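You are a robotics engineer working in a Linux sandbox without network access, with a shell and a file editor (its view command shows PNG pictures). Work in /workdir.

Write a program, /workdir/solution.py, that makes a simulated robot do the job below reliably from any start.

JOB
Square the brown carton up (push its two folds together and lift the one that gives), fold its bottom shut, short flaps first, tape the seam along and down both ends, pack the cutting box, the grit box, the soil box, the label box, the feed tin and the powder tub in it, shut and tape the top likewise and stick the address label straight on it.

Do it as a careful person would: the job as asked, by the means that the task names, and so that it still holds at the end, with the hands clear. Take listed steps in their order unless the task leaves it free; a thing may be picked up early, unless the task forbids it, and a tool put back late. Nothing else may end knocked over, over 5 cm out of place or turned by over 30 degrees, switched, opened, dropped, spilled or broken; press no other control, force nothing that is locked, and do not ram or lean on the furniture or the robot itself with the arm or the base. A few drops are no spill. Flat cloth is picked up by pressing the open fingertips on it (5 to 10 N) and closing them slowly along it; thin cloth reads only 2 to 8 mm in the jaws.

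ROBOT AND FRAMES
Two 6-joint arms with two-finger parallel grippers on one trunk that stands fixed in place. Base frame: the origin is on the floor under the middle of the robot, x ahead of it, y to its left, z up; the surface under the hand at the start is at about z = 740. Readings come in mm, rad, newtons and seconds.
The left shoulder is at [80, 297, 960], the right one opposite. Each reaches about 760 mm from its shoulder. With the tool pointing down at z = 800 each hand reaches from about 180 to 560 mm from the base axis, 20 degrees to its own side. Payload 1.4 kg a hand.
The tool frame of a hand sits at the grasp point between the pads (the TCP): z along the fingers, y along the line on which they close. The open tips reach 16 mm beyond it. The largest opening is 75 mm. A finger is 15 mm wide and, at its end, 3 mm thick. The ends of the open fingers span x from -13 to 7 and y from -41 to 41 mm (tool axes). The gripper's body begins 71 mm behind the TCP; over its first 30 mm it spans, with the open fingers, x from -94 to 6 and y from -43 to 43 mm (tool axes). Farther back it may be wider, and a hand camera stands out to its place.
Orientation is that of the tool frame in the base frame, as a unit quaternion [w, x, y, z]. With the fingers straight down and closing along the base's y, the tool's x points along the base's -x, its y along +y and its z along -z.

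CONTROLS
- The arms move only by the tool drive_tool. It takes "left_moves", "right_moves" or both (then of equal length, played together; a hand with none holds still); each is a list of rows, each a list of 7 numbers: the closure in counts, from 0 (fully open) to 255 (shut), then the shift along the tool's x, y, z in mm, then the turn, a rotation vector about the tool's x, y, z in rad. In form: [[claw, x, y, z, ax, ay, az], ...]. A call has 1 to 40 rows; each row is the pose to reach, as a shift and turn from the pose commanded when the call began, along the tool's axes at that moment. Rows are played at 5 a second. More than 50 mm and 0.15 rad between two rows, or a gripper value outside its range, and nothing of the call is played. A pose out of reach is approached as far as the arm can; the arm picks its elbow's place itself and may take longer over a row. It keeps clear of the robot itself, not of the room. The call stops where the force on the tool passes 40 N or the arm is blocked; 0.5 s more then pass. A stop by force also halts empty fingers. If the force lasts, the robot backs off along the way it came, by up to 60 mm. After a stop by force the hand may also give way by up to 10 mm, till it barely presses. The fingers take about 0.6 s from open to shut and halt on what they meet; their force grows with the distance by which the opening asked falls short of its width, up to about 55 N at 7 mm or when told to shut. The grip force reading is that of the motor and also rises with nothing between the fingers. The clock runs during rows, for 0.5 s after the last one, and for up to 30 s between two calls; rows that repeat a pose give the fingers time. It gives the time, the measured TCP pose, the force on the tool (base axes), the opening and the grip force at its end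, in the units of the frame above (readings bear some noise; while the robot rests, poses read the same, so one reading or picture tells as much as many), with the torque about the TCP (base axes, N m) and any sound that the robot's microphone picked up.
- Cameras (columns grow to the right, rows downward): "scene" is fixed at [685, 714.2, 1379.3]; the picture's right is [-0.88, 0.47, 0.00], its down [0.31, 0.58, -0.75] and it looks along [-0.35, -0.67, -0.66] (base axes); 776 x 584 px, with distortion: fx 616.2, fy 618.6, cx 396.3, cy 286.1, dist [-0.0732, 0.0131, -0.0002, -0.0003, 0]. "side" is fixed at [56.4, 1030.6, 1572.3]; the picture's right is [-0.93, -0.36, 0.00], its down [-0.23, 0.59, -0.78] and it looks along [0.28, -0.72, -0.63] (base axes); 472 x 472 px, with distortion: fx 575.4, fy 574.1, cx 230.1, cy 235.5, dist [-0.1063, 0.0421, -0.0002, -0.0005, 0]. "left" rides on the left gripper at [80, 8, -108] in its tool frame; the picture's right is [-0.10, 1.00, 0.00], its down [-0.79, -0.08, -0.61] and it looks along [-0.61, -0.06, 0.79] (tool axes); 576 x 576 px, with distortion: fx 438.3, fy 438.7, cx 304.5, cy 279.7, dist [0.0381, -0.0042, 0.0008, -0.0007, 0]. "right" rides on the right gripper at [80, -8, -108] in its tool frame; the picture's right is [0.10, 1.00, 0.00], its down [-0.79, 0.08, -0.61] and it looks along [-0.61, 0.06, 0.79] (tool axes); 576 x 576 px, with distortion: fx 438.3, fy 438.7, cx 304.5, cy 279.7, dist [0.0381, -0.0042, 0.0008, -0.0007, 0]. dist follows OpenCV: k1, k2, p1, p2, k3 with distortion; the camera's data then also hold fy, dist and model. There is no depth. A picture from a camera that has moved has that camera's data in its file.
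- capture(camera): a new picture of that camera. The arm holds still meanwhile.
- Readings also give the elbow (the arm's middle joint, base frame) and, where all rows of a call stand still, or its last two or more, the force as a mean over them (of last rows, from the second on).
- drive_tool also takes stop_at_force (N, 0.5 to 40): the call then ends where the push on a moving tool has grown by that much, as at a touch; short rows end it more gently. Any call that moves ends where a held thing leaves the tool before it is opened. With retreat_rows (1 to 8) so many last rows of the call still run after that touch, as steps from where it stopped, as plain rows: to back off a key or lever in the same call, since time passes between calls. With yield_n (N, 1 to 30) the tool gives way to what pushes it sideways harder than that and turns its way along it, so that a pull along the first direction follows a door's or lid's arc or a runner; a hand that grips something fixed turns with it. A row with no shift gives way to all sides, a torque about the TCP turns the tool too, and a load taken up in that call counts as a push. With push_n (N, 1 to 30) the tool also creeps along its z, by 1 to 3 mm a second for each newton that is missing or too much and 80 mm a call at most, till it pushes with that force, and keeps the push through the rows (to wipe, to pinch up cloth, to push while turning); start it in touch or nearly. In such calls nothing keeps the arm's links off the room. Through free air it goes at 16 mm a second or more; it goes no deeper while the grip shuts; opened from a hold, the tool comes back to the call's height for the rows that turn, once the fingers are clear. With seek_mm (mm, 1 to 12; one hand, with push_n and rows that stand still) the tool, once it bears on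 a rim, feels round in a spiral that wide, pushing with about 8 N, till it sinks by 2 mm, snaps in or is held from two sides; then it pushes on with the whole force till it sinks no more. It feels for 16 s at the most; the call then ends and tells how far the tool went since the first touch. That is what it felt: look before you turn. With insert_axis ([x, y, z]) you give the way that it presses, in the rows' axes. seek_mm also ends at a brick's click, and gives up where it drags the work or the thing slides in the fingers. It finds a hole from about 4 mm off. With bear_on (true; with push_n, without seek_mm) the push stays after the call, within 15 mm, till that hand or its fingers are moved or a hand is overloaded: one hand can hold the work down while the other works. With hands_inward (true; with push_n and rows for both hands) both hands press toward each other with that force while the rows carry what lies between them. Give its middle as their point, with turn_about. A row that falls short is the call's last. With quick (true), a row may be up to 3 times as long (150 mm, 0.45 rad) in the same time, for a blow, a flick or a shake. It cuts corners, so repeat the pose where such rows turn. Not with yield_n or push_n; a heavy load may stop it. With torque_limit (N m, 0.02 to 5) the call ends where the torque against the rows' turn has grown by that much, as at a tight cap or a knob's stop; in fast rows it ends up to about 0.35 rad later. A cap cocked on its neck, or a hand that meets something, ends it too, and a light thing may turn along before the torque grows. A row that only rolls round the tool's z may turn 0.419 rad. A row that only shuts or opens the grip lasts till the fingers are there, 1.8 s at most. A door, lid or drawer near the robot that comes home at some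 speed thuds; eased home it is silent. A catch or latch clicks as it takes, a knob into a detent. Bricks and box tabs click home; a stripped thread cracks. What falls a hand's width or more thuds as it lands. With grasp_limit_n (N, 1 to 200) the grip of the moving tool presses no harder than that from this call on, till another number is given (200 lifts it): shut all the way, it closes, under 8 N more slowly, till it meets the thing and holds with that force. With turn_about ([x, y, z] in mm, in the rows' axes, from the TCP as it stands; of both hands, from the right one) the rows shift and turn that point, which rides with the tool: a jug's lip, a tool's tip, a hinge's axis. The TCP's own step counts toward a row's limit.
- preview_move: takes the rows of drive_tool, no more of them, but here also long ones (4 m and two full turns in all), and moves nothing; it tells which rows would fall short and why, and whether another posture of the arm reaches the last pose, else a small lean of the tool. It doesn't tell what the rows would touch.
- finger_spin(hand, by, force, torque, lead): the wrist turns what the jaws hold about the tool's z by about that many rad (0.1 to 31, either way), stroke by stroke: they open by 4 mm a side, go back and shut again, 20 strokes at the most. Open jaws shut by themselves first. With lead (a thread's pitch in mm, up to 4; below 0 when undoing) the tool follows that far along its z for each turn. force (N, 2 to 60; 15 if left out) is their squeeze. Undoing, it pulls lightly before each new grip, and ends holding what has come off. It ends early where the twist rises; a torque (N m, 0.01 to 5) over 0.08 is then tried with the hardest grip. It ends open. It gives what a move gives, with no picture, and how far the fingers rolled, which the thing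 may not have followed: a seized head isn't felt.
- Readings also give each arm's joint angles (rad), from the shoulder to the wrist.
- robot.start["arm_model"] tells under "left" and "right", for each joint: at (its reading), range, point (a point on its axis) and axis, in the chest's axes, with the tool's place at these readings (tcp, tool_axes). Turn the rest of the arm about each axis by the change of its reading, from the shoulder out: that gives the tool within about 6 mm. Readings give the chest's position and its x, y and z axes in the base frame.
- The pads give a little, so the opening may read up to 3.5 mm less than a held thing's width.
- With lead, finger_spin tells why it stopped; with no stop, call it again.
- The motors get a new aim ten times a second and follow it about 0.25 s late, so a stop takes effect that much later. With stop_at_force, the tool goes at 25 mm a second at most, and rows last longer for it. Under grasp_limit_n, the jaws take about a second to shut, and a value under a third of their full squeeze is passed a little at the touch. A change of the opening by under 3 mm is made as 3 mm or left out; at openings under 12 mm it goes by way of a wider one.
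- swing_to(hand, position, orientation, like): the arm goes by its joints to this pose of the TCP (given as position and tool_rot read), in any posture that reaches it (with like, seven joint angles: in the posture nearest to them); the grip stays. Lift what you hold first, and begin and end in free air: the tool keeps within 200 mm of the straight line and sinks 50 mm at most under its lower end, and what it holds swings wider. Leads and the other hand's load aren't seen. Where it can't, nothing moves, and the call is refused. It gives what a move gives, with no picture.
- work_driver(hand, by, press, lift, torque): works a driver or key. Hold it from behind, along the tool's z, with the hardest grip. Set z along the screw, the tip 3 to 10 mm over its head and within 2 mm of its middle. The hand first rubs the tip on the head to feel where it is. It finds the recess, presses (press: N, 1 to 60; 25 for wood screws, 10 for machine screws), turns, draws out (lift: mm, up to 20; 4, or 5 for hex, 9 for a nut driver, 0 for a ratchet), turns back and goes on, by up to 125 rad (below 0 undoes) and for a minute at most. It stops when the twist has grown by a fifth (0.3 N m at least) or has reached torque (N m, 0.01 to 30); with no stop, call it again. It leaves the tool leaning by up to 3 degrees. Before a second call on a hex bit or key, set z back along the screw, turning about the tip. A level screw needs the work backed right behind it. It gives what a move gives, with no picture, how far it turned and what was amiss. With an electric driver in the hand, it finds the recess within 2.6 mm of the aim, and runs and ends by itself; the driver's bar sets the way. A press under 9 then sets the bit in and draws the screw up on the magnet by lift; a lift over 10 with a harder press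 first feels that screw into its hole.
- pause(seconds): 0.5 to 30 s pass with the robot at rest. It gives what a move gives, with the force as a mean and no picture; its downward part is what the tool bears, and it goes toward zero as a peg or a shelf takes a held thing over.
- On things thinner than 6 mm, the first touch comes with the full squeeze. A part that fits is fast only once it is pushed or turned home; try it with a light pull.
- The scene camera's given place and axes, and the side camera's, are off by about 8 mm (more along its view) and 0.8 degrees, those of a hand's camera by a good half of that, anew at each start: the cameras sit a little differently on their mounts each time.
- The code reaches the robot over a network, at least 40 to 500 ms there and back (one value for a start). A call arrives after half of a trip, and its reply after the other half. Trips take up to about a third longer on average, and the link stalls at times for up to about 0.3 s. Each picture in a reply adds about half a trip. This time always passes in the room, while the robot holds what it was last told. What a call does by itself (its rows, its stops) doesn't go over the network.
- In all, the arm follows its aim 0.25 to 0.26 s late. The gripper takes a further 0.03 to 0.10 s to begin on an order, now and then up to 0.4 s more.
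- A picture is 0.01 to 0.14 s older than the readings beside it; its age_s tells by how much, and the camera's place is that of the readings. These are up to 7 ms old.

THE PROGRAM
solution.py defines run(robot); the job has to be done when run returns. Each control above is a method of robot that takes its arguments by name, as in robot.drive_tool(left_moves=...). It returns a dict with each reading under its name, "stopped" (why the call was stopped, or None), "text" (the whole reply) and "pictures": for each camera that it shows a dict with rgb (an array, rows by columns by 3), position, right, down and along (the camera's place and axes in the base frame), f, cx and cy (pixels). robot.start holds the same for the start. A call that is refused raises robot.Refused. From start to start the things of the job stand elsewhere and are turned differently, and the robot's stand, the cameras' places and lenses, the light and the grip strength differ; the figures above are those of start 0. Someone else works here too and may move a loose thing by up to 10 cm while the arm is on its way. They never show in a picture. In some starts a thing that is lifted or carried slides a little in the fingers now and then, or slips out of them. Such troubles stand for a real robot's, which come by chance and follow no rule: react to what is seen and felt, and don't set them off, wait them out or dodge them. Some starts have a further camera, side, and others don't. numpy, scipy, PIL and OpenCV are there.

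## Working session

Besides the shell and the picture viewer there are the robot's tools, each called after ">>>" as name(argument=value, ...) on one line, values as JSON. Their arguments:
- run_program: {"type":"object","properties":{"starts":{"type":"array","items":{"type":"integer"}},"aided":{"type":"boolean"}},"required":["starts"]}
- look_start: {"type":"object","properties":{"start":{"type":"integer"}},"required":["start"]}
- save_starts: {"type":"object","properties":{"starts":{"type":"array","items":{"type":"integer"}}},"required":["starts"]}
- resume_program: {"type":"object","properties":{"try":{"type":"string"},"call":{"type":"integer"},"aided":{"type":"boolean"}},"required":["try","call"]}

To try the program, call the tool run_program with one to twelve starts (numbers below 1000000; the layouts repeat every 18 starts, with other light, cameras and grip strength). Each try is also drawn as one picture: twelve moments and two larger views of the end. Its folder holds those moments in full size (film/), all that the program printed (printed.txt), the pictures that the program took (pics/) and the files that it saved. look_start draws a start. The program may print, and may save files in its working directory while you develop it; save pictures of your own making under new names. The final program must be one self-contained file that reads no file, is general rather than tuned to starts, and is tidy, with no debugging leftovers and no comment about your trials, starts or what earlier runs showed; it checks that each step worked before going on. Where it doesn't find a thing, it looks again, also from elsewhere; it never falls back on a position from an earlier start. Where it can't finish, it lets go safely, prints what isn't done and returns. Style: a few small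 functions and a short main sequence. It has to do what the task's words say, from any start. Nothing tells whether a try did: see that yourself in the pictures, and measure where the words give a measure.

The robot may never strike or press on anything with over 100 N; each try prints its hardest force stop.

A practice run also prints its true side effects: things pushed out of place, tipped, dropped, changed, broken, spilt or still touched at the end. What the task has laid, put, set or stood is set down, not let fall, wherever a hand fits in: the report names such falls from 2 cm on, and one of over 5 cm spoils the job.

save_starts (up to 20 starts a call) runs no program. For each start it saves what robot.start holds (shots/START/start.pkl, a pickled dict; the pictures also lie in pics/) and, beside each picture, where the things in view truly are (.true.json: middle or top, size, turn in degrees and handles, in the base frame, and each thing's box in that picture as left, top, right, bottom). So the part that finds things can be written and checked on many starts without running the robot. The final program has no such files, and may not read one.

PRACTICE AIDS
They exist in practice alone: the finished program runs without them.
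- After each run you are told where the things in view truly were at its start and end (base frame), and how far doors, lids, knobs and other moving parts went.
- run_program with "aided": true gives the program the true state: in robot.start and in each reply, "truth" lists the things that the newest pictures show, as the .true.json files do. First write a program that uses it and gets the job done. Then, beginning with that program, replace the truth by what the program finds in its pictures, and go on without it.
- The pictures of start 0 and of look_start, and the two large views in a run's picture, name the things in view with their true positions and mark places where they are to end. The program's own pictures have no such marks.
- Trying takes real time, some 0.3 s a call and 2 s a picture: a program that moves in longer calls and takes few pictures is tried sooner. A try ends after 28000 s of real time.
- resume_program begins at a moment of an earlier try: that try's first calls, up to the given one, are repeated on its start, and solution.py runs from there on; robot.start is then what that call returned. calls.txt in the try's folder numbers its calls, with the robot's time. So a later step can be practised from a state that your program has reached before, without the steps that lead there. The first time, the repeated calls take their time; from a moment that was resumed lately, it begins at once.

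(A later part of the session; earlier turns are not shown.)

>>> run_program(starts=[0,2], aided=true)

```text
start 0: the program ran to its end; ended at 54 s after 34 calls; force stops 0; side effects: none; picture: runs/053_start0/film.png
truly, at the start (base frame, mm): brown carton middle [429.0, 21.0, 742.0], turned -90.0 degrees; cutting box middle [272.0, 385.0, 760.0], turned 95.0 degrees; brown carton inside top [384.0, 21.0, 828.0], turned -90.0 degrees; grit box middle [316.0, 240.0, 759.0], turned 174.0 degrees; soil box middle [412.0, 363.0, 760.0], turned -18.0 degrees; label box middle [443.0, 209.0, 752.0], turned 26.0 degrees; feed tin middle [526.0, 367.0, 759.0], turned 14.0 degrees; powder tub middle [561.0, 184.0, 760.0], turned 93.0 degrees; address label middle [611.0, -191.0, 815.0], turned -98.0 degrees; brown carton front bottom flap middle [335.0, 22.0, 742.0], turned to 0.0 degrees (shut 90.0, open 0.0); brown carton left bottom flap middle [339.0, 57.0, 749.0], turned to 0.0 degrees (shut 90.0, open 0.0); brown carton back bottom flap middle [334.0, -148.0, 752.0], turned to 0.0 degrees (shut 90.0, open 0.0); brown carton left wall middle [429.0, 56.0, 749.0], turned to 2.0 degrees (shut 90.0, open 0.0); brown carton back wall middle [428.0, -149.0, 752.0], turned to 178.0 degrees (shut 90.0, open 0.0); brown carton left top flap middle [519.0, 56.0, 749.0], turned to 0.0 degrees (shut 90.0, open 0.0); brown carton front top flap middle [523.0, 21.0, 742.0], turned to 0.0 degrees (shut 90.0, open 0.0)
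truly, at the end (base frame, mm): brown carton middle [377.0, 33.0, 742.0], turned -87.0 degrees; cutting box middle [272.0, 385.0, 760.0], turned 95.0 degrees; brown carton inside top [333.0, 30.0, 829.0], turned -87.0 degrees; grit box middle [312.0, 275.0, 759.0], turned -173.0 degrees; soil box middle [412.0, 363.0, 760.0], turned -18.0 degrees; label box middle [443.0, 276.0, 752.0], turned 2.0 degrees; feed tin middle [526.0, 367.0, 759.0], turned 14.0 degrees; powder tub middle [561.0, 184.0, 760.0], turned 93.0 degrees; address label middle [611.0, -191.0, 815.0], turned -98.0 degrees; brown carton right wall middle [388.0, -172.0, 745.0], turned to 2.0 degrees (shut 90.0, open 0.0); brown carton left wall middle [376.0, 68.0, 749.0], turned to 2.0 degrees (shut 90.0, open 0.0); brown carton back wall middle [386.0, -137.0, 752.0], turned to 178.0 degrees (shut 90.0, open 0.0); brown carton right top flap middle [478.0, -167.0, 745.0], turned to 0.1 degrees (shut 90.0, open 0.0); brown carton left top flap middle [465.0, 73.0, 748.0], turned to 0.3 degrees (shut 90.0, open 0.0); brown carton back bottom flap middle [293.0, -142.0, 751.0], turned to 0.4 degrees (shut 90.0, open 0.0); brown carton left bottom flap middle [286.0, 63.0, 748.0], turned to 0.4 degrees (shut 90.0, open 0.0)
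truly, parts that move: brown carton front bottom flap turns from 90 (shut) to 0 (open) degrees: 0 at the start, 0 to 0.1 on the way, 0.1 at the end; brown carton left bottom flap turns from 90 (shut) to 0 (open) degrees: 0 at the start, -0.3 to 0.4 on the way, 0.4 at the end; brown carton back bottom flap turns from 90 (shut) to 0 (open) degrees: 0 at the start, 0 to 0.4 on the way, 0.4 at the end; brown carton left wall turns from 90 (shut) to 0 (open) degrees: 2 at the start, 2 to 2 on the way, 2 at the end; brown carton back wall turns from 90 (shut) to 0 (open) degrees: 178 at the start, 178 to 178 on the way, 178 at the end; brown carton left top flap turns from 90 (shut) to 0 (open) degrees: 0 at the start, 0 to 0.3 on the way, 0.3 at the end; brown carton front top flap turns from 90 (shut) to 0 (open) degrees: 0 at the start, -0.2 to 0.4 on the way, 0.4 at the end; brown carton back top flap turns from 90 (shut) to 0 (open) degrees: 0 at the start, 0 to 0.2 on the way, 0.2 at the end

start 2: the program ran to its end; ended at 42 s after 27 calls; force stops 0; side effects: none; picture: runs/053_start2/film.png
truly, at the start (base frame, mm): brown carton middle [325.0, -85.0, 742.0], turned -90.0 degrees; cutting box middle [264.0, 311.0, 760.0], turned -105.0 degrees; brown carton inside top [280.0, -85.0, 828.0], turned -90.0 degrees; grit box middle [262.0, 190.0, 759.0], turned -96.0 degrees; soil box middle [526.0, 287.0, 760.0], turned 19.0 degrees; label box middle [384.0, 205.0, 752.0], turned 173.0 degrees; feed tin middle [393.0, 319.0, 759.0], turned 40.0 degrees; powder tub middle [513.0, 77.0, 760.0], turned 65.0 degrees; address label middle [550.0, -310.0, 815.0], turned -90.0 degrees; brown carton left bottom flap middle [235.0, -50.0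, 749.0], turned to 0.0 degrees (shut 90.0, open 0.0); brown carton left wall middle [325.0, -50.0, 749.0], turned to 2.0 degrees (shut 90.0, open 0.0); brown carton front bottom flap middle [231.0, -85.0, 742.0], turned to 0.0 degrees (shut 90.0, open 0.0); brown carton left top flap middle [415.0, -50.0, 749.0], turned to 0.0 degrees (shut 90.0, open 0.0); brown carton front top flap middle [419.0, -85.0, 742.0], turned to 0.0 degrees (shut 90.0, open 0.0); brown carton back bottom flap middle [231.0, -255.0, 752.0], turned to 0.0 degrees (shut 90.0, open 0.0); brown carton back wall middle [325.0, -255.0, 752.0], turned to 178.0 degrees (shut 90.0, open 0.0)
truly, at the end (base frame, mm): brown carton middle [321.0, -196.0, 742.0], turned -88.0 degrees; cutting box middle [264.0, 311.0, 760.0], turned -105.0 degrees; brown carton inside top [277.0, -197.0, 828.0], turned -88.0 degrees; grit box middle [262.0, 190.0, 759.0], turned -96.0 degrees; soil box middle [526.0, 287.0, 760.0], turned 19.0 degrees; label box middle [384.0, 205.0, 752.0], turned 173.0 degrees; feed tin middle [393.0, 319.0, 759.0], turned 40.0 degrees; powder tub middle [513.0, 77.0, 760.0], turned 65.0 degrees; address label middle [550.0, -310.0, 815.0], turned -90.0 degrees; brown carton right wall middle [326.0, -330.0, 827.0], turned to 81.3 degrees (shut 90.0, open 0.0); brown carton back wall middle [322.0, -221.0, 914.0], turned to 98.7 degrees (shut 90.0, open 0.0); brown carton right top flap middle [416.0, -327.0, 827.0], turned to -0.0 degrees (shut 90.0, open 0.0); brown carton right bottom flap middle [236.0, -333.0, 827.0], turned to -0.0 degrees (shut 90.0, open 0.0); brown carton back top flap middle [416.0, -218.0, 914.0], turned to 0.0 degrees (shut 90.0, open 0.0); brown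 carton back bottom flap middle [228.0, -224.0, 914.0], turned to 0.0 degrees (shut 90.0, open 0.0); brown carton left wall middle [318.0, -87.0, 828.0], turned to 81.3 degrees (shut 90.0, open 0.0)
truly, parts that move: brown carton left bottom flap turns from 90 (shut) to 0 (open) degrees: 0 at the start, 0 to 0 on the way, 0 at the end; brown carton left wall turns from 90 (shut) to 0 (open) degrees: 2 at the start, 2 to 115.1 on the way, 81.3 at the end; brown carton front bottom flap turns from 90 (shut) to 0 (open) degrees: 0 at the start, 0 to 0.9 on the way, 0.9 at the end; brown carton left top flap turns from 90 (shut) to 0 (open) degrees: 0 at the start, 0 to 0 on the way, 0 at the end; brown carton front top flap turns from 90 (shut) to 0 (open) degrees: 0 at the start, 0 to 0 on the way, 0 at the end; brown carton back bottom flap turns from 90 (shut) to 0 (open) degrees: 0 at the start, 0 to 0 on the way, 0 at the end; brown carton back wall turns from 90 (shut) to 0 (open) degrees: 178 at the start, 45 to 178 on the way, 98.7 at the end; brown carton right wall turns from 90 (shut) to 0 (open) degrees: 2 at the start, 2 to 135 on the way, 81.3 at the end
```

```bash
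cd /workdir; cat dev/log*.txt
```

```text
tape 082511_6850 replays 0
flat [429. -64. 746.]
shift [-40. -20.   0.]
dragged [7 10s] at [402. -79. 747.] x [  -3. -100.    0.] z [-100.    3.    0.] corner 2 [-0.  0.  0.  0.  0.  0.  0.  0.]
  open 0.8 [(-77, 35, -168), (-82, 56, -175)] 0.28
down [13 22s] l [411. 136. 744.] e[2. 2. 2.] r1 F[-4.  1.  6.] w0 | r [ 400. -264.  755.] e[ 4. -3.  4.] r1 F[1. 0. 7.] w64
hover [15 24s] l [411. 136. 744.] e[2. 2. 2.] r1 F[-3.  1.  6.] w0 | r [ 396. -260.  756.] e[-0. -0.  0.] r0 F[-0. -0. -1.] w64
in [16 25s] l [410. 130. 744.] e[ 1. -1.  1.] r1 F[-2.  2.  1.] w0 | r [ 396. -244.  756.] e[-1.  3. -1.] r1 F[ 2. -3. -1.] w64
squeeze [17 28s] l [412. 130. 743.] e[ 3. -1. -1.] r1 F[-2. 22.  2.] w0 | r [ 395. -246.  754.] e[-1.  1. -2.] r0 F[ -1. -22.  -1.] w66
lift [19 30s] at [404. -70. 763.] x [  -3. -100.    8.] z [-100.    3.    0.] corner 2 [-0.  0.  0.  0.  0.  0.  0.  0.]
lift [19 30s] l [412. 131. 743.] e[ 4. -0. -1.] r2 F[-0. 14.  1.] w0 | r [ 399. -244.  786.] e[ 3. -1. -3.] r0 F[ -3. -15.  -0.] w65
  > 20 ['stopped in row 13 (right hand): the held thing left the tool; the commanded pose is now the measured one'] [([1.0, -1.0, -1.0], [-11.0, 37.0, 95.0, 58.0, 38.0, -14.0])]
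  > 21 ['stopped in row 2 (right hand): the held thing left the tool; the commanded pose is now the measured one'] [([0.0, -1.0, 1.0], [-11.0, 37.0, 94.0, 60.0, 40.0, -15.0])]
  > 22 ['stopped in row 2 (right hand): the held thing left the tool; the commanded pose is now the measured one'] [([-0.0, -0.0, -1.0], [-11.0, 37.0, 93.0, 61.0, 40.0, -15.0])]
up [24 41s] at [ 407. -103.  844.] x [ -3. -88.  48.] z [-100.    2.   -2.] corner 2 [-0.  0. -0.  0.  0.  0.  0.  0.]
up [24 41s] l [414.  68. 746.] e[  8.  35. -16.] r8 F[-1. 17.  4.] w0 | r [ 410. -238.  915.] e[ 11. -56.   7.] r8 F[ -1. -28.  19.] w28
bent [29 48s] at [391.  68. 830.] x [  7. -91.  41.] z [-100.   -8.    0.] corner 2 [-0.  0.  0.  0.  0.  0.  0.  0.]
bent [29 48s] r [407. -76. 889.] e[ 6. 19. 27.] r9 F[-2. -2.  5.] w27
  > 30 ['stopped in row 10 (right hand): the held thing left the tool; the commanded pose is now the measured one'] [([0.0, 0.0, -0.0], [-3.0, 29.0, 94.0, 60.0, 45.0, -3.0])]
square [34 54s] at [382. -52. 747.] x [   5. -100.    0.] z [-100.   -5.    0.] corner 2 [-0.  0.  0.  0.  0.  0.  0.  0.]
saved sq6850 call 34
tape 082512_4418 replays 0
flat [ 325. -170.  746.]
shift [0. 0. 0.]
  open 0.8 [(-77, 35, -168), (-82, 56, -175)] 0.12
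down [8 12s] l [323.  45. 744.] e[-2.  2.  3.] r1 F[-3.  3.  8.] w0 | r [ 325. -353.  756.] e[-0. -1.  5.] r0 F[-2.  1.  9.] w64
hover [11 15s] l [323.  45. 744.] e[-2.  2.  3.] r1 F[-3.  3.  8.] w0 | r [ 326. -350.  758.] e[1. 1. 0.] r0 F[-1.  1.  1.] w64
in [12 16s] l [322.  43. 745.] e[-3.  3.  0.] r1 F[-3.  5.  3.] w0 | r [ 324. -334.  758.] e[-1.  4.  0.] r1 F[ 3. -4. -1.] w64
squeeze [13 19s] l [325.  42. 744.] e[ 0.  2. -1.] r1 F[ 0. 24.  2.] w0 | r [ 321. -336.  757.] e[-4.  2. -0.] r1 F[ -2. -23.  -1.] w66
lift [15 21s] at [ 325. -156.  762.] x [   0. -100.    0.] z [-100.   -0.    0.] corner 13 [-0.  0.  0.  0. -0.  0.  0.  0.]
lift [15 21s] l [326.  41. 745.] e[1. 1. 1.] r1 F[ 0. 14.  0.] w0 | r [ 325. -333.  789.] e[-0.  0. -2.] r1 F[ -1. -15.   0.] w65
up [17 28s] at [ 325. -161.  831.] x [   2. -100.   -2.] z [-100.   -2.    0.] corner 94 [-0.  0.  0.  0. -0.  0.  0.  0.]
up [17 28s] l [319. -50. 748.] e[ -6.   8. -14.] r3 F[-1.  1. -1.] w0 | r [ 330. -275.  911.] e[ 5. -2.  2.] r2 F[ 3. -3. 10.] w25
  > 20 ['stopped in row 6 (right hand): the held thing left the tool; the commanded pose is now the measured one'] [([-1.0, 0.0, 0.0], [-6.0, 15.0, 115.0, 55.0, 43.0, -6.0])]
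bent [23 37s] at [ 320. -116.  803.] x [   3. -100.    0.] z [-100.   -3.   -0.] corner 135 [-0.  0.  0.  1. -0.  0.  0.  0.]
bent [23 37s] r [ 324. -185.  862.] e[-1.  0. -0.] r1 F[ 1. -2. 10.] w24
square [27 42s] at [ 322. -208.  828.] x [   3. -100.   -0.] z [-100.   -3.    0.] corner 82 [-0.  0.  0.  1. -0.  0.  0.  0.]
saved sq4418 call 27
```

```bash
cd /workdir; wc -l src/*.py dev/*.py; cat src/a_geo.py
```

```text
   212 src/a_geo.py
   277 src/b_arm.py
    37 src/c_model.py
   200 src/d_calib.py
   145 src/f_square.py
    57 src/g_turn.py
    73 src/h_shut.py
    58 src/i_tape.py
    88 dev/aid.py
    73 dev/ba.py
    97 dev/bot2.py
    48 dev/calib.py
    11 dev/exp.py
    28 dev/fit1.py
    28 dev/fit2.py
    17 dev/fl.py
    13 dev/fr.py
    15 dev/fr2.py
    27 dev/gauge.py
    42 dev/kin.py
    16 dev/lay.py
     4 dev/lib.py
    89 dev/rob.py
     7 dev/sh.py
    33 dev/survey.py
    25 dev/t1.py
    51 dev/tape.py
    16 dev/tcal.py
    15 dev/truecam.py
  1802 total
"""Makes up a flat carton, packs it, tapes it and labels it. Lengths are mm, forces N, frames 4x4 matrices."""
import heapq
import itertools
import re
from types import SimpleNamespace as Record

import cv2
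import numpy as np
from scipy import ndimage, optimize, sparse
from scipy.spatial.transform import Rotation

A = np.array
X, Y, Z = EYE = np.eye(3)
TABLE = 740.


class Failed(Exception):
    """A step that did not work and cannot be made good."""


# ---------------------------------------------------------------- geometry

def norm(v):
    return np.linalg.norm(v, axis=-1)


def unit(v):
    return np.asarray(v, float) / (norm(v)[..., None] + 1e-12)


def sin(degrees):
    return np.sin(np.radians(degrees))


def cos(degrees):
    return np.cos(np.radians(degrees))


def skew(v):
    return np.cross(EYE, np.asarray(v, float)[..., None, :])


def rot(vector):
    angle, K = norm(vector)[..., None, None], skew(unit(vector))
    return EYE + np.sin(angle) * K + (1 - np.cos(angle)) * K @ K


def rotvec(R):
    return Rotation.from_matrix(R.reshape(-1, 3, 3)).as_rotvec().reshape(R.shape[:-1])


def turn(axis, degrees):
    return rot(np.radians(degrees)[..., None] * axis)


def angle(a, b):
    """Degrees between two directions."""
    return np.degrees(np.arccos(np.clip((unit(a) * unit(b)).sum(-1), -1, 1)))


def apart(R, S):
    """Degrees between two orientations."""
    return np.degrees(np.arccos(np.clip(((R * S).sum((-1, -2)) - 1) / 2, -1, 1)))


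def heading(v):
    return np.degrees(np.arctan2(v[..., 1], v[..., 0]))


def axes(z, x):
    """The orientation with this z axis whose x axis is nearest to x."""
    y = unit(np.cross(z, x))
    return np.stack(np.broadcast_arrays(np.cross(y, unit(z)), y, unit(z)), -1)


def pose(p=(0, 0, 0), R=EYE):
    T = np.zeros(np.broadcast_shapes(np.shape(p)[:-1], R.shape[:-2]) + (4, 4))
    T[..., :3, :3], T[..., :3, 3], T[..., 3, 3] = R, p, 1
    return T


def pos(T):
    return T[..., :3, 3]


def ori(T):
    return T[..., :3, :3]


inv = np.linalg.inv


def times(R, v):
    return (R @ np.asarray(v, float)[..., None])[..., 0]


def apply(T, points):
    return times(ori(T), points) + pos(T)


def moved(T, shift):
    return pose(pos(T) + shift, ori(T))


def placed(point, R, offset):
    """The pose with orientation R whose own point `offset` lies at `point`."""
    return pose(point - times(R, offset), R)


def between(T, U, part, offset=(0, 0, 0)):
    """Poses on the way from T to U on which their point `offset` goes straight."""
    part = np.asarray(part, float)[..., None]
    R = ori(T) @ rot(part * rotvec(ori(T).swapaxes(-1, -2) @ ori(U)))
    return placed((1 - part) * apply(T, offset) + part * apply(U, offset), R, offset)


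def box(T, size):
    return Record(T=T, half=A(size, float) / 2)


# ---------------------------------------------------------------- the arms' build

HANDS = ('left', 'right')
SIDE = {'left': 1, 'right': -1}
DOWN = axes(-Z, -X)
FORWARD = axes(X, -Z)
TIP = A([-1., 0, 16])
JOINTS = ((Z, (60, 0, 960)), (Y, (20, 0, 0)), (Y, (0, 0, 264)), (Y, (245, 0, 60)), (Z, (74, 0, 0)), (X, (0, 0, 0)))
LOW = A([-2.5, -1.536, .3, -1.536, -1.536, -2.059])
HIGH = A([2.5, 2.059, 3.054, 1.536, 1.536, 2.059])
STIFFNESS = A([80, 80, 80, 10, 10, 10.])                  # of the motors, N m / rad
FLEX = np.radians([.05, .05, .03, .35, 1.4, .6])          # behind the motors, rad / N m
GIVE = FLEX / 2                                           # the same under a load on the tool
FRICTION = np.radians([.27, .57, .55, .45, .48, .39])     # how far a joint trails its command
MASSES = ((1, (0, 0, 132), 1.4), (2, (122, 0, 55), 1.), (3, (40, 0, 20), .45), (4, (0, 0, 0), .4), (5, (70, 0, 0), .7))


def links(hand, q):
    """The frames of the six links and of the tool."""
    T, frames = pose(300 * SIDE[hand] * Y), []
    for (axis, offset), a in zip(JOINTS, np.moveaxis(q - [0, 0, np.pi / 2, 0, 0, 0], -1, 0)):
        T = T @ pose(offset, rot(a[..., None] * axis))
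        frames.append(T)
    return frames + [T @ pose((166.3, 0, -44), FORWARD)]


def joints(hand, T):
    """The joint angles for a tool pose, and their least margin to a limit (below 0: out of reach)."""
    x, y, z = np.moveaxis(apply(T, (-44, 0, -166.3)) - (60, 300 * SIDE[hand], 960), -1, 0)
    swivel = np.arctan2(y, x)
    R = rot(-swivel[..., None] * Z) @ ori(T) @ FORWARD.T
    pitch = np.arctan2(-R[..., 2, 0], R[..., 0, 0])
    out, up, fore = np.hypot(x, y) - 20 - 74 * np.cos(pitch), z + 74 * np.sin(pitch), np.hypot(245, 60)
    bend = np.arccos(np.clip((out ** 2 + up ** 2 - 264 ** 2 - fore ** 2) / (2 * 264 * fore), -1, 1))
    shoulder = np.arctan2(out, up) - np.arctan2(fore * np.sin(bend), 264 + fore * np.cos(bend))
    elbow = bend + np.arctan2(60, 245)
    q = np.stack([swivel, shoulder, elbow, (pitch - shoulder - elbow + 1.5 * np.pi) % (2 * np.pi) - np.pi,
                  np.arcsin(np.clip(R[..., 1, 0], -1, 1)), np.arctan2(-R[..., 1, 2], R[..., 1, 1])], -1)
    return q, np.minimum(np.minimum(q - LOW, HIGH - q).min(-1), (264 + fore - np.hypot(out, up)) / 100)


def torques(frames, point, force):
    """The joint torques (N m) of a force that acts at a point."""
    return np.stack([(times(ori(T), axis) * np.cross(point - pos(T), force)).sum(-1) / 1000
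                     for T, (axis, _) in zip(frames, JOINTS)], -1)


def sag(frames):
    """How far the joints bend under the arm's own weight."""
    return FLEX * sum(torques(frames, apply(frames[k], centre), -9.81 * mass * Z) * (np.arange(6) <= k)
                      for k, centre, mass in MASSES)


def hull(hand, width):
    """Balls that outline an arm, as rows of link, x, y, z and radius."""
    balls = [(1, 0, 0, z, 42) for z in (130, 200, 264)] + [(2, x, 0, 60, 38) for x in (60, 120, 180, 245)]
    balls += [(3, 40, 0, 45, 35), (3, 74, 0, 58, 38), (4, 0, 0, 0, 34), (4, 45, 0, 0, 34),
              (6, 80, 8 * SIDE[hand], -108, 21), (6, 45, 0, -116, 9), (6, 15, 0, -120, 9)]
    balls += [(6, x, y, -80, 10) for x in (-84, -58, -30, -4) for y in (-33, 0, 33)]
    balls += [(6, x, y, -77, 8) for x in (-70, -44, -18) for y in (-64, 64)]
    for z, back, thick in ((14.5, -8, 3), (0, -17, 6), (-20, -30, 9), (-35, -48, 15), (-52, -75, 24)):
        balls += [(6, x, side * (width + thick) / 2, z, thick / 2) for side in (-1, 1)
                  for x in np.linspace(back + thick / 2, 6 - thick / 2, 2 if z > -10 else 3)]
    return A(balls, float)


def ball_centres(hand, q, balls):
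    frames = np.stack(links(hand, q), -3)
    return apply(frames[..., balls[:, 0].astype(int), :, :], balls[:, 1:4])


def clearance(points, boxes, table=True):
    """Each point's distance from the table top and the nearest box (below 0: inside)."""
    flat = points.reshape(-1, 3).astype(np.float32)
    least = flat[:, 2] - np.float32(TABLE if table else 0)
    for b in boxes:
        d = np.abs(ori(b.T).T.astype(np.float32) @ (flat - pos(b.T).astype(np.float32)).T) - b.half[:, None].astype(np.float32)
        least = np.minimum(least, np.sqrt((np.maximum(d, 0) ** 2).sum(0)) + np.minimum(d.max(0), 0))
    return least.reshape(points.shape[:-1])


def spread_orientations():
    k = np.arange(260)
    z = times(turn(Z, 137.508 * k), np.stack([np.sqrt(1 - (k / 130 - .996) ** 2), 0 * k, k / 130 - .996], -1))
    z = z[(z[:, 2] < .2) & (z[:, 0] > -.45)]
    return (axes(z, X + Z + .01 * Y)[:, None] @ turn(Z, np.arange(0, 360, 18))).reshape(-1, 3, 3)


ORIENTATIONS = spread_orientations()
PLATFORM = box(pose((0, 0, 890)), (300, 860, 60))

COLUMNS = [box(pose((60, y, 950)), (90, 90, 70)) for y in (-300, 300)]
```

```bash
cd /workdir; cat src/b_arm.py
```

```text
# ---------------------------------------------------------------- moving the arms

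class Arm:
    """One arm: where it truly is, where it is meant to be, and the command that puts it there."""

    def __init__(self, hand, error):
        self.hand, self.side = hand, SIDE[hand]
        self.error = error              # joint zeros, place of the foot, seat of the camera
        self.width, self.force = 75., np.zeros(3)
        self.point = TIP                # where the force acts, in the tool's frame
        self.load = []                  # balls round what is held
        self.weight, self.centre = 0., TIP
        self.sense, self.trim = np.zeros(6), np.zeros(6)

    def take(self, reply):
        w, x, y, z = reply[self.hand + '_tool_rot']
        self.read = pose(reply[self.hand + '_position'], Rotation.from_quat([x, y, z, w]).as_matrix())
        self.opening, self.felt = reply[self.hand + '_width'], A(reply[self.hand + '_ft_force'])

    @property
    def bent(self):
        q = joints(self.hand, self.read)[0]
        frames = links(self.hand, q)
        return q + sag(frames) - GIVE * self.torque(frames, self.force, self.point)

    def torque(self, frames, force, point):
        return torques(frames, apply(frames[-1], point), force) + torques(frames, apply(frames[-1], self.centre), self.weight * Z)

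    @property
    def T(self):
        return moved(links(self.hand, self.bent + self.error[:6])[-1], self.error[6:9])

    def angles(self, T, force=np.zeros(3), point=None):
        """The readings that belong to a true pose, the lead that makes a force there, and the margin to the limits."""
        T = moved(T, -self.error[6:9])
        q, margin = joints(self.hand, T)
        frames = links(self.hand, q)
        torque = self.torque(frames, force, self.point if point is None else point)
        q = q - self.error[:6] - sag(frames) + GIVE * torque
        lead = torque / STIFFNESS
        return q, lead, np.minimum(np.minimum(q + lead - LOW, HIGH - q - lead).min(-1), np.maximum(margin, 0) * 3 + margin)

    def balls(self, width=None):
        return np.vstack([hull(self.hand, self.width if width is None else width)] + [(6, *b) for b in self.load])

    def forget(self):
        """After a stop the robot takes the measured pose for its command."""
        self.raw, self.aim = self.read, self.T
        self.force, self.sense, self.trim = np.zeros(3), np.zeros(6), np.zeros(6)

    def commands(self, path, forces):
        """Joint commands along a path that make up for the joints' errors, friction and softness."""
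        q, lead, _ = self.angles(path, forces)
        last, rows = self.angles(self.aim, self.force)[0], []
        for now, push in zip(q, lead):
            step, last = now - last, now
            self.trim = self.trim * np.exp(-np.abs(step) / np.where(step * self.trim < 0, .003, .1))
            self.sense = np.clip(self.sense + step / .003, -1, 1)
            rows.append(now + push + FRICTION * self.sense + self.trim)
        return np.clip(rows, LOW + .01, HIGH - .01)


class Rig:
    """The robot, moved by true poses and by the forces that the hands are to exert."""

    def __init__(self, robot):
        self.robot, self.error = robot, np.zeros(42)
        self.errors = {name: self.error[slot] for name, slot in SLOTS.items()}
        self.fixed = [name for name in robot.start['pictures'] if name not in HANDS]
        self.arms = [Arm(hand, self.errors[hand]) for hand in HANDS]
        self.left, self.right = self.arms
        self.take(robot.start)
        for arm in self.arms:
            self.zero(arm)

    def take(self, reply):
        self.clock = reply.get('clock', getattr(self, 'clock', 0))
        for arm in self.arms:
            if arm.hand + '_position' in reply:
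                arm.take(reply)

    def call(self, name, **arguments):
        reply = getattr(self.robot, name)(**arguments)
        self.take(reply)
        return reply

    def other(self, arm):
        return self.right if arm is self.left else self.left

    def shoot(self, name):
        return Shot(self, name, self.call('capture', camera=name)['pictures'][name])

    def wait(self, seconds):
        self.call('pause', seconds=float(np.clip(seconds, .5, 30)))

    def zero(self, arm):
        """Makes the robot's command known by setting it to the pose that is read."""
        T = arm.read
        x, y, z, w = Rotation.from_matrix(ori(T)).as_quat()
        try:
            self.call('swing_to', hand=arm.hand, position=pos(T).tolist(), orientation=[w, x, y, z])
            arm.unsure = False
        except self.robot.Refused:
            arm.unsure = True
        arm.forget()
        arm.raw = T

    def send(self, commands, widths=None, **options):
        """Plays joint commands {arm: rows}, with more rows where the steps are long. Tells why it stopped, if it did."""
        poses = {arm: np.concatenate([[arm.raw], links(arm.hand, q)[-1]]) for arm, q in commands.items()}
        steps = np.max([np.maximum(norm(np.diff(pos(T), axis=0)) / 46, apart(ori(T[1:]), ori(T[:-1])) / 8)
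                        for T in poses.values()], axis=0)
        index, part = A([(i, (k + 1) / n) for i, n in enumerate(np.floor(steps).astype(int) + 1) for k in range(n)]).T
        for first in range(0, len(index), 40):
            i, moves, ends = index[first:first + 40].astype(int), {}, {}
            for arm, T in poses.items():
                rows = between(T[i], T[i + 1], part[first:first + 40])
                ends[arm], rows = rows[-1], inv(arm.raw) @ rows
                width = widths[arm][i] if widths else np.full(len(i), arm.width)
                moves[arm.hand + '_moves'] = np.c_[np.clip(255 * (1 - width / 75), 0, 255), pos(rows), rotvec(ori(rows))].tolist()
            reply = self.call('drive_tool', **moves, **options)
            for arm in poses:
                arm.raw = ends[arm]
            if reply['stopped']:
                return self.after_stop(reply, commands, widths, i)
            if 'out of reach' in reply['text']:
                for arm in poses:
                    self.zero(arm)
                return 'out of reach'

    def after_stop(self, reply, commands, widths, index):
        """A stop slackens both arms: renews the push of one that stood still, and goes on if nothing was amiss."""
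        for arm in self.arms:
            arm.raw = arm.read
        row = re.search(r'stopped in row (\d+)', reply['text'])
        rest = slice(index[int(row[1]) - 1 if row else -1], None)
        still = {arm: arm.commands(A([arm.aim] * 2), arm.force) for arm in self.arms if arm not in commands and arm.force.any()}
        harmless = 'left the tool' in reply['text'] and not any(arm.load for arm in commands)
        if not harmless:
            for arm in commands:
                arm.forget()
        if still:
            self.send(still)
        if harmless:
            return self.send({arm: q[rest] for arm, q in commands.items()}, widths and {arm: w[rest] for arm, w in widths.items()})
        return reply['stopped']

    def move(self, paths, forces=None, speed=150, rest=0, widths=None, **options):
        """Moves arms together along {arm: poses}; the {arm: forces} that they exert and their widths change from pose to pose."""
        keys, states = {}, {}
        for arm, path in paths.items():
            keys[arm] = np.concatenate([[arm.aim], np.reshape(path, (-1, 4, 4))])
            states[arm] = np.tile(np.r_[arm.force, arm.width], (len(keys[arm]), 1))
            states[arm][1:, :3], states[arm][1:, 3] = (forces or {}).get(arm, arm.force), (widths or {}).get(arm, arm.width)
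        spans = np.max([np.max([norm(np.diff(apply(T, arm.point), axis=0)) / speed,
                                apart(ori(T[1:]), ori(T[:-1])) / min(38, 12 + speed / 5),
                                norm(np.diff(states[arm], axis=0) / (12, 12, 12, 25))], axis=0) for arm, T in keys.items()], axis=0)
        clock = np.r_[0, np.cumsum(spans + 1e-6)]
        count = int(np.ceil(clock[-1] * 5))
        u = np.interp(np.arange(1, count + rest + 1) / count * clock[-1], clock, np.arange(len(clock)))
        i = np.minimum(u.astype(int), len(spans) - 1)
        commands, openings = {}, {}
        for arm, T in keys.items():
            state = states[arm][i] + (u - i)[:, None] * (states[arm][i + 1] - states[arm][i])
            commands[arm], openings[arm] = arm.commands(between(T[i], T[i + 1], u - i, arm.point), state[:, :3]), state[:, 3]
            arm.aim, arm.force, arm.width = T[-1], state[-1, :3], state[-1, 3]
        return self.send(commands, openings, **options)

    def grip(self, arm, width, **options):
        arm.width = width
        return self.move({arm: arm.aim}, rest=3, **options)

    def settle(self, *arms, within=1., tries=4):
        """Corrects what is left of the position error of hands that touch nothing."""
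        for _ in range(tries):
            commands = {}
            for arm in arms:
                if max(norm(apply(arm.T, arm.point) - apply(arm.aim, arm.point)), 2 * apart(ori(arm.T), ori(arm.aim))) > within:
                    now = joints(arm.hand, arm.read)[0]
                    want, lead, _ = arm.angles(arm.aim, arm.force)
                    short, lag = want - now, joints(arm.hand, arm.raw)[0] - now - lead
                    way = np.sign(short)
                    lag = np.where(np.abs(short) > .0008, way * np.maximum(way * lag, .75 * FRICTION), lag - short)
                    arm.sense = np.clip(lag / FRICTION, -1, 1)
                    arm.trim = np.clip(lag - FRICTION * arm.sense, -.04, .04)
                    commands[arm] = arm.commands(A([arm.aim] * 2), arm.force)
            if not commands or self.send(commands):
                return

    def room(self, arm, q, balls, boxes, partner=None):
        """The free distance round each ball of an arm: to the boxes, and to the other arm at a pose (False: leave it out)."""
        centres = ball_centres(arm.hand, q, balls)
        room = clearance(centres, [PLATFORM, *COLUMNS] + boxes)
        local = apply(inv(links(arm.hand, q)[1])[..., None, :, :], centres)
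        own = norm(local - np.clip(local[..., 2:], 0, 264) * Z) - 45
        room = np.where(balls[:, 0] > 3, np.minimum(room, own), room)
        if partner is not False:
            other = self.other(arm)
            theirs = other.balls()
            theirs = theirs[theirs[:, 4] > 4]
            points = ball_centres(other.hand, joints(other.hand, other.aim if partner is None else partner)[0], theirs)
            squares = (centres ** 2).sum(-1)[..., None] - 2 * centres @ points.T + (points ** 2).sum(-1)
            room = np.minimum(room, (np.sqrt(np.abs(squares)) - theirs[:, 4]).min(-1) - 8)
        return room - balls[:, 4]

    def strain(self, arm, poses, boxes, force=np.zeros(3), width=None, partner=None, point=None):
        """A cost for each pose: near 0 with room to spare, over 20 at a joint's limit or in a collision."""
        point = arm.point if point is None else point
        q, _, margin = arm.angles(poses, force, point)
        cost = (np.maximum(0, .22 - margin) / .09) ** 2 + 50 * (margin < .02)
        balls = arm.balls(width)
        reach = np.where(balls[:, 0] < 6, 200, np.hypot(balls[:, 1] - point[0], balls[:, 3] - point[2]))
        balls, need, fit = balls[reach > 22], np.minimum(20, reach[reach > 22] / 5), margin > 0
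        if fit.any():
            room = (self.room(arm, q[fit] + arm.error[:6], balls, boxes, partner) / need).min(-1)
            cost[fit] += 8 * np.maximum(0, 1 - room) ** 2 + 12 * (room < 0)
        return cost

    def travel(self, arm, goal, boxes, speed=200, rest=0):
        """Takes an arm round the boxes and the other arm to a pose."""
        ends = A([arm.aim, goal])
        lifts = [moved(ends, lift * Z - back * ends[:, :3, 2]) for lift, back in ((0, 60), (70, 0), (140, 0), (130, 80), (240, 0))]
        spots = [pose((x, y * arm.side, z), turn(Y, -50) @ DOWN) for x in (330, 450) for y in (150, 380) for z in (1000, 1150)]
        nodes, margin = joints(arm.hand, np.concatenate([ends, *lifts, spots]))
        nodes = np.vstack([np.clip(nodes[:2], LOW, HIGH), nodes[2:][margin[2:] > .05]])
        balls = arm.balls()
        need = np.minimum(22, self.room(arm, nodes[:2], balls, boxes) - 1)
        origin = ball_centres(arm.hand, nodes[:2], balls)

        def leg(i, j):
            size = np.abs(nodes[i] - nodes[j]).max()
            return np.linspace(nodes[i], nodes[j], int(size / .04) + 2)

        def cost(i, j):
            q = leg(i, j)
            gone = norm(ball_centres(arm.hand, q, balls)[:, None] - origin)
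            lack = np.minimum(22, (need + gone / 6).min(1)) - self.room(arm, q, balls, boxes)
            return ((np.maximum(0, lack.max(-1)) / 7) ** 3).sum()

        queue, done = [(0, True, (0,))], set()
        while True:
            total, checked, route = heapq.heappop(queue)
            if route[-1] in done:
                continue
            if not checked:
                heapq.heappush(queue, (total + cost(*route[-2:]), True, route))
            elif route[-1] == 1:
                break
            else:
                done.add(route[-1])
                for j in set(range(len(nodes))) - done:
                    heapq.heappush(queue, (total + .1 + norm((nodes[j] - nodes[route[-1]]) * [1, 1, 1, .6, .6, .3]), False, route + (j,)))
        path = links(arm.hand, np.vstack([leg(i, j)[1:] for i, j in zip(route, route[1:])]))[-1]
        path[-1] = goal
        stopped = self.move({arm: path}, speed=speed, rest=rest)
        if arm.unsure:
            self.zero(arm)
            stopped = self.move({arm: goal})
        return stopped


def smoothest(orientations, costs, stiffness=1.):
    """Picks one orientation for each stage so that their costs and the turns between them are least."""
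    keep = [np.argsort(c)[:500] for c in costs]
    options = [np.broadcast_to(orientations, (len(costs),) + orientations.shape[-3:][-3:])[i][k] for i, k in enumerate(keep)]
    total, back = costs[0][keep[0]], []
    for before, now, c, k in zip(options, options[1:], costs[1:], keep[1:]):
        turns = 3 - now.reshape(-1, 9) @ before.reshape(-1, 9).T
        ways = total + 15 * stiffness * turns
        back.append(ways.argmin(1))
        total = ways.min(1) + c[k]
    picks = [total.argmin()]
    for b in back[::-1]:
        picks.insert(0, b[picks[0]])
    return A([o[i] for o, i in zip(options, picks)]), max(c[k[i]] for c, k, i in zip(costs, keep, picks))
```

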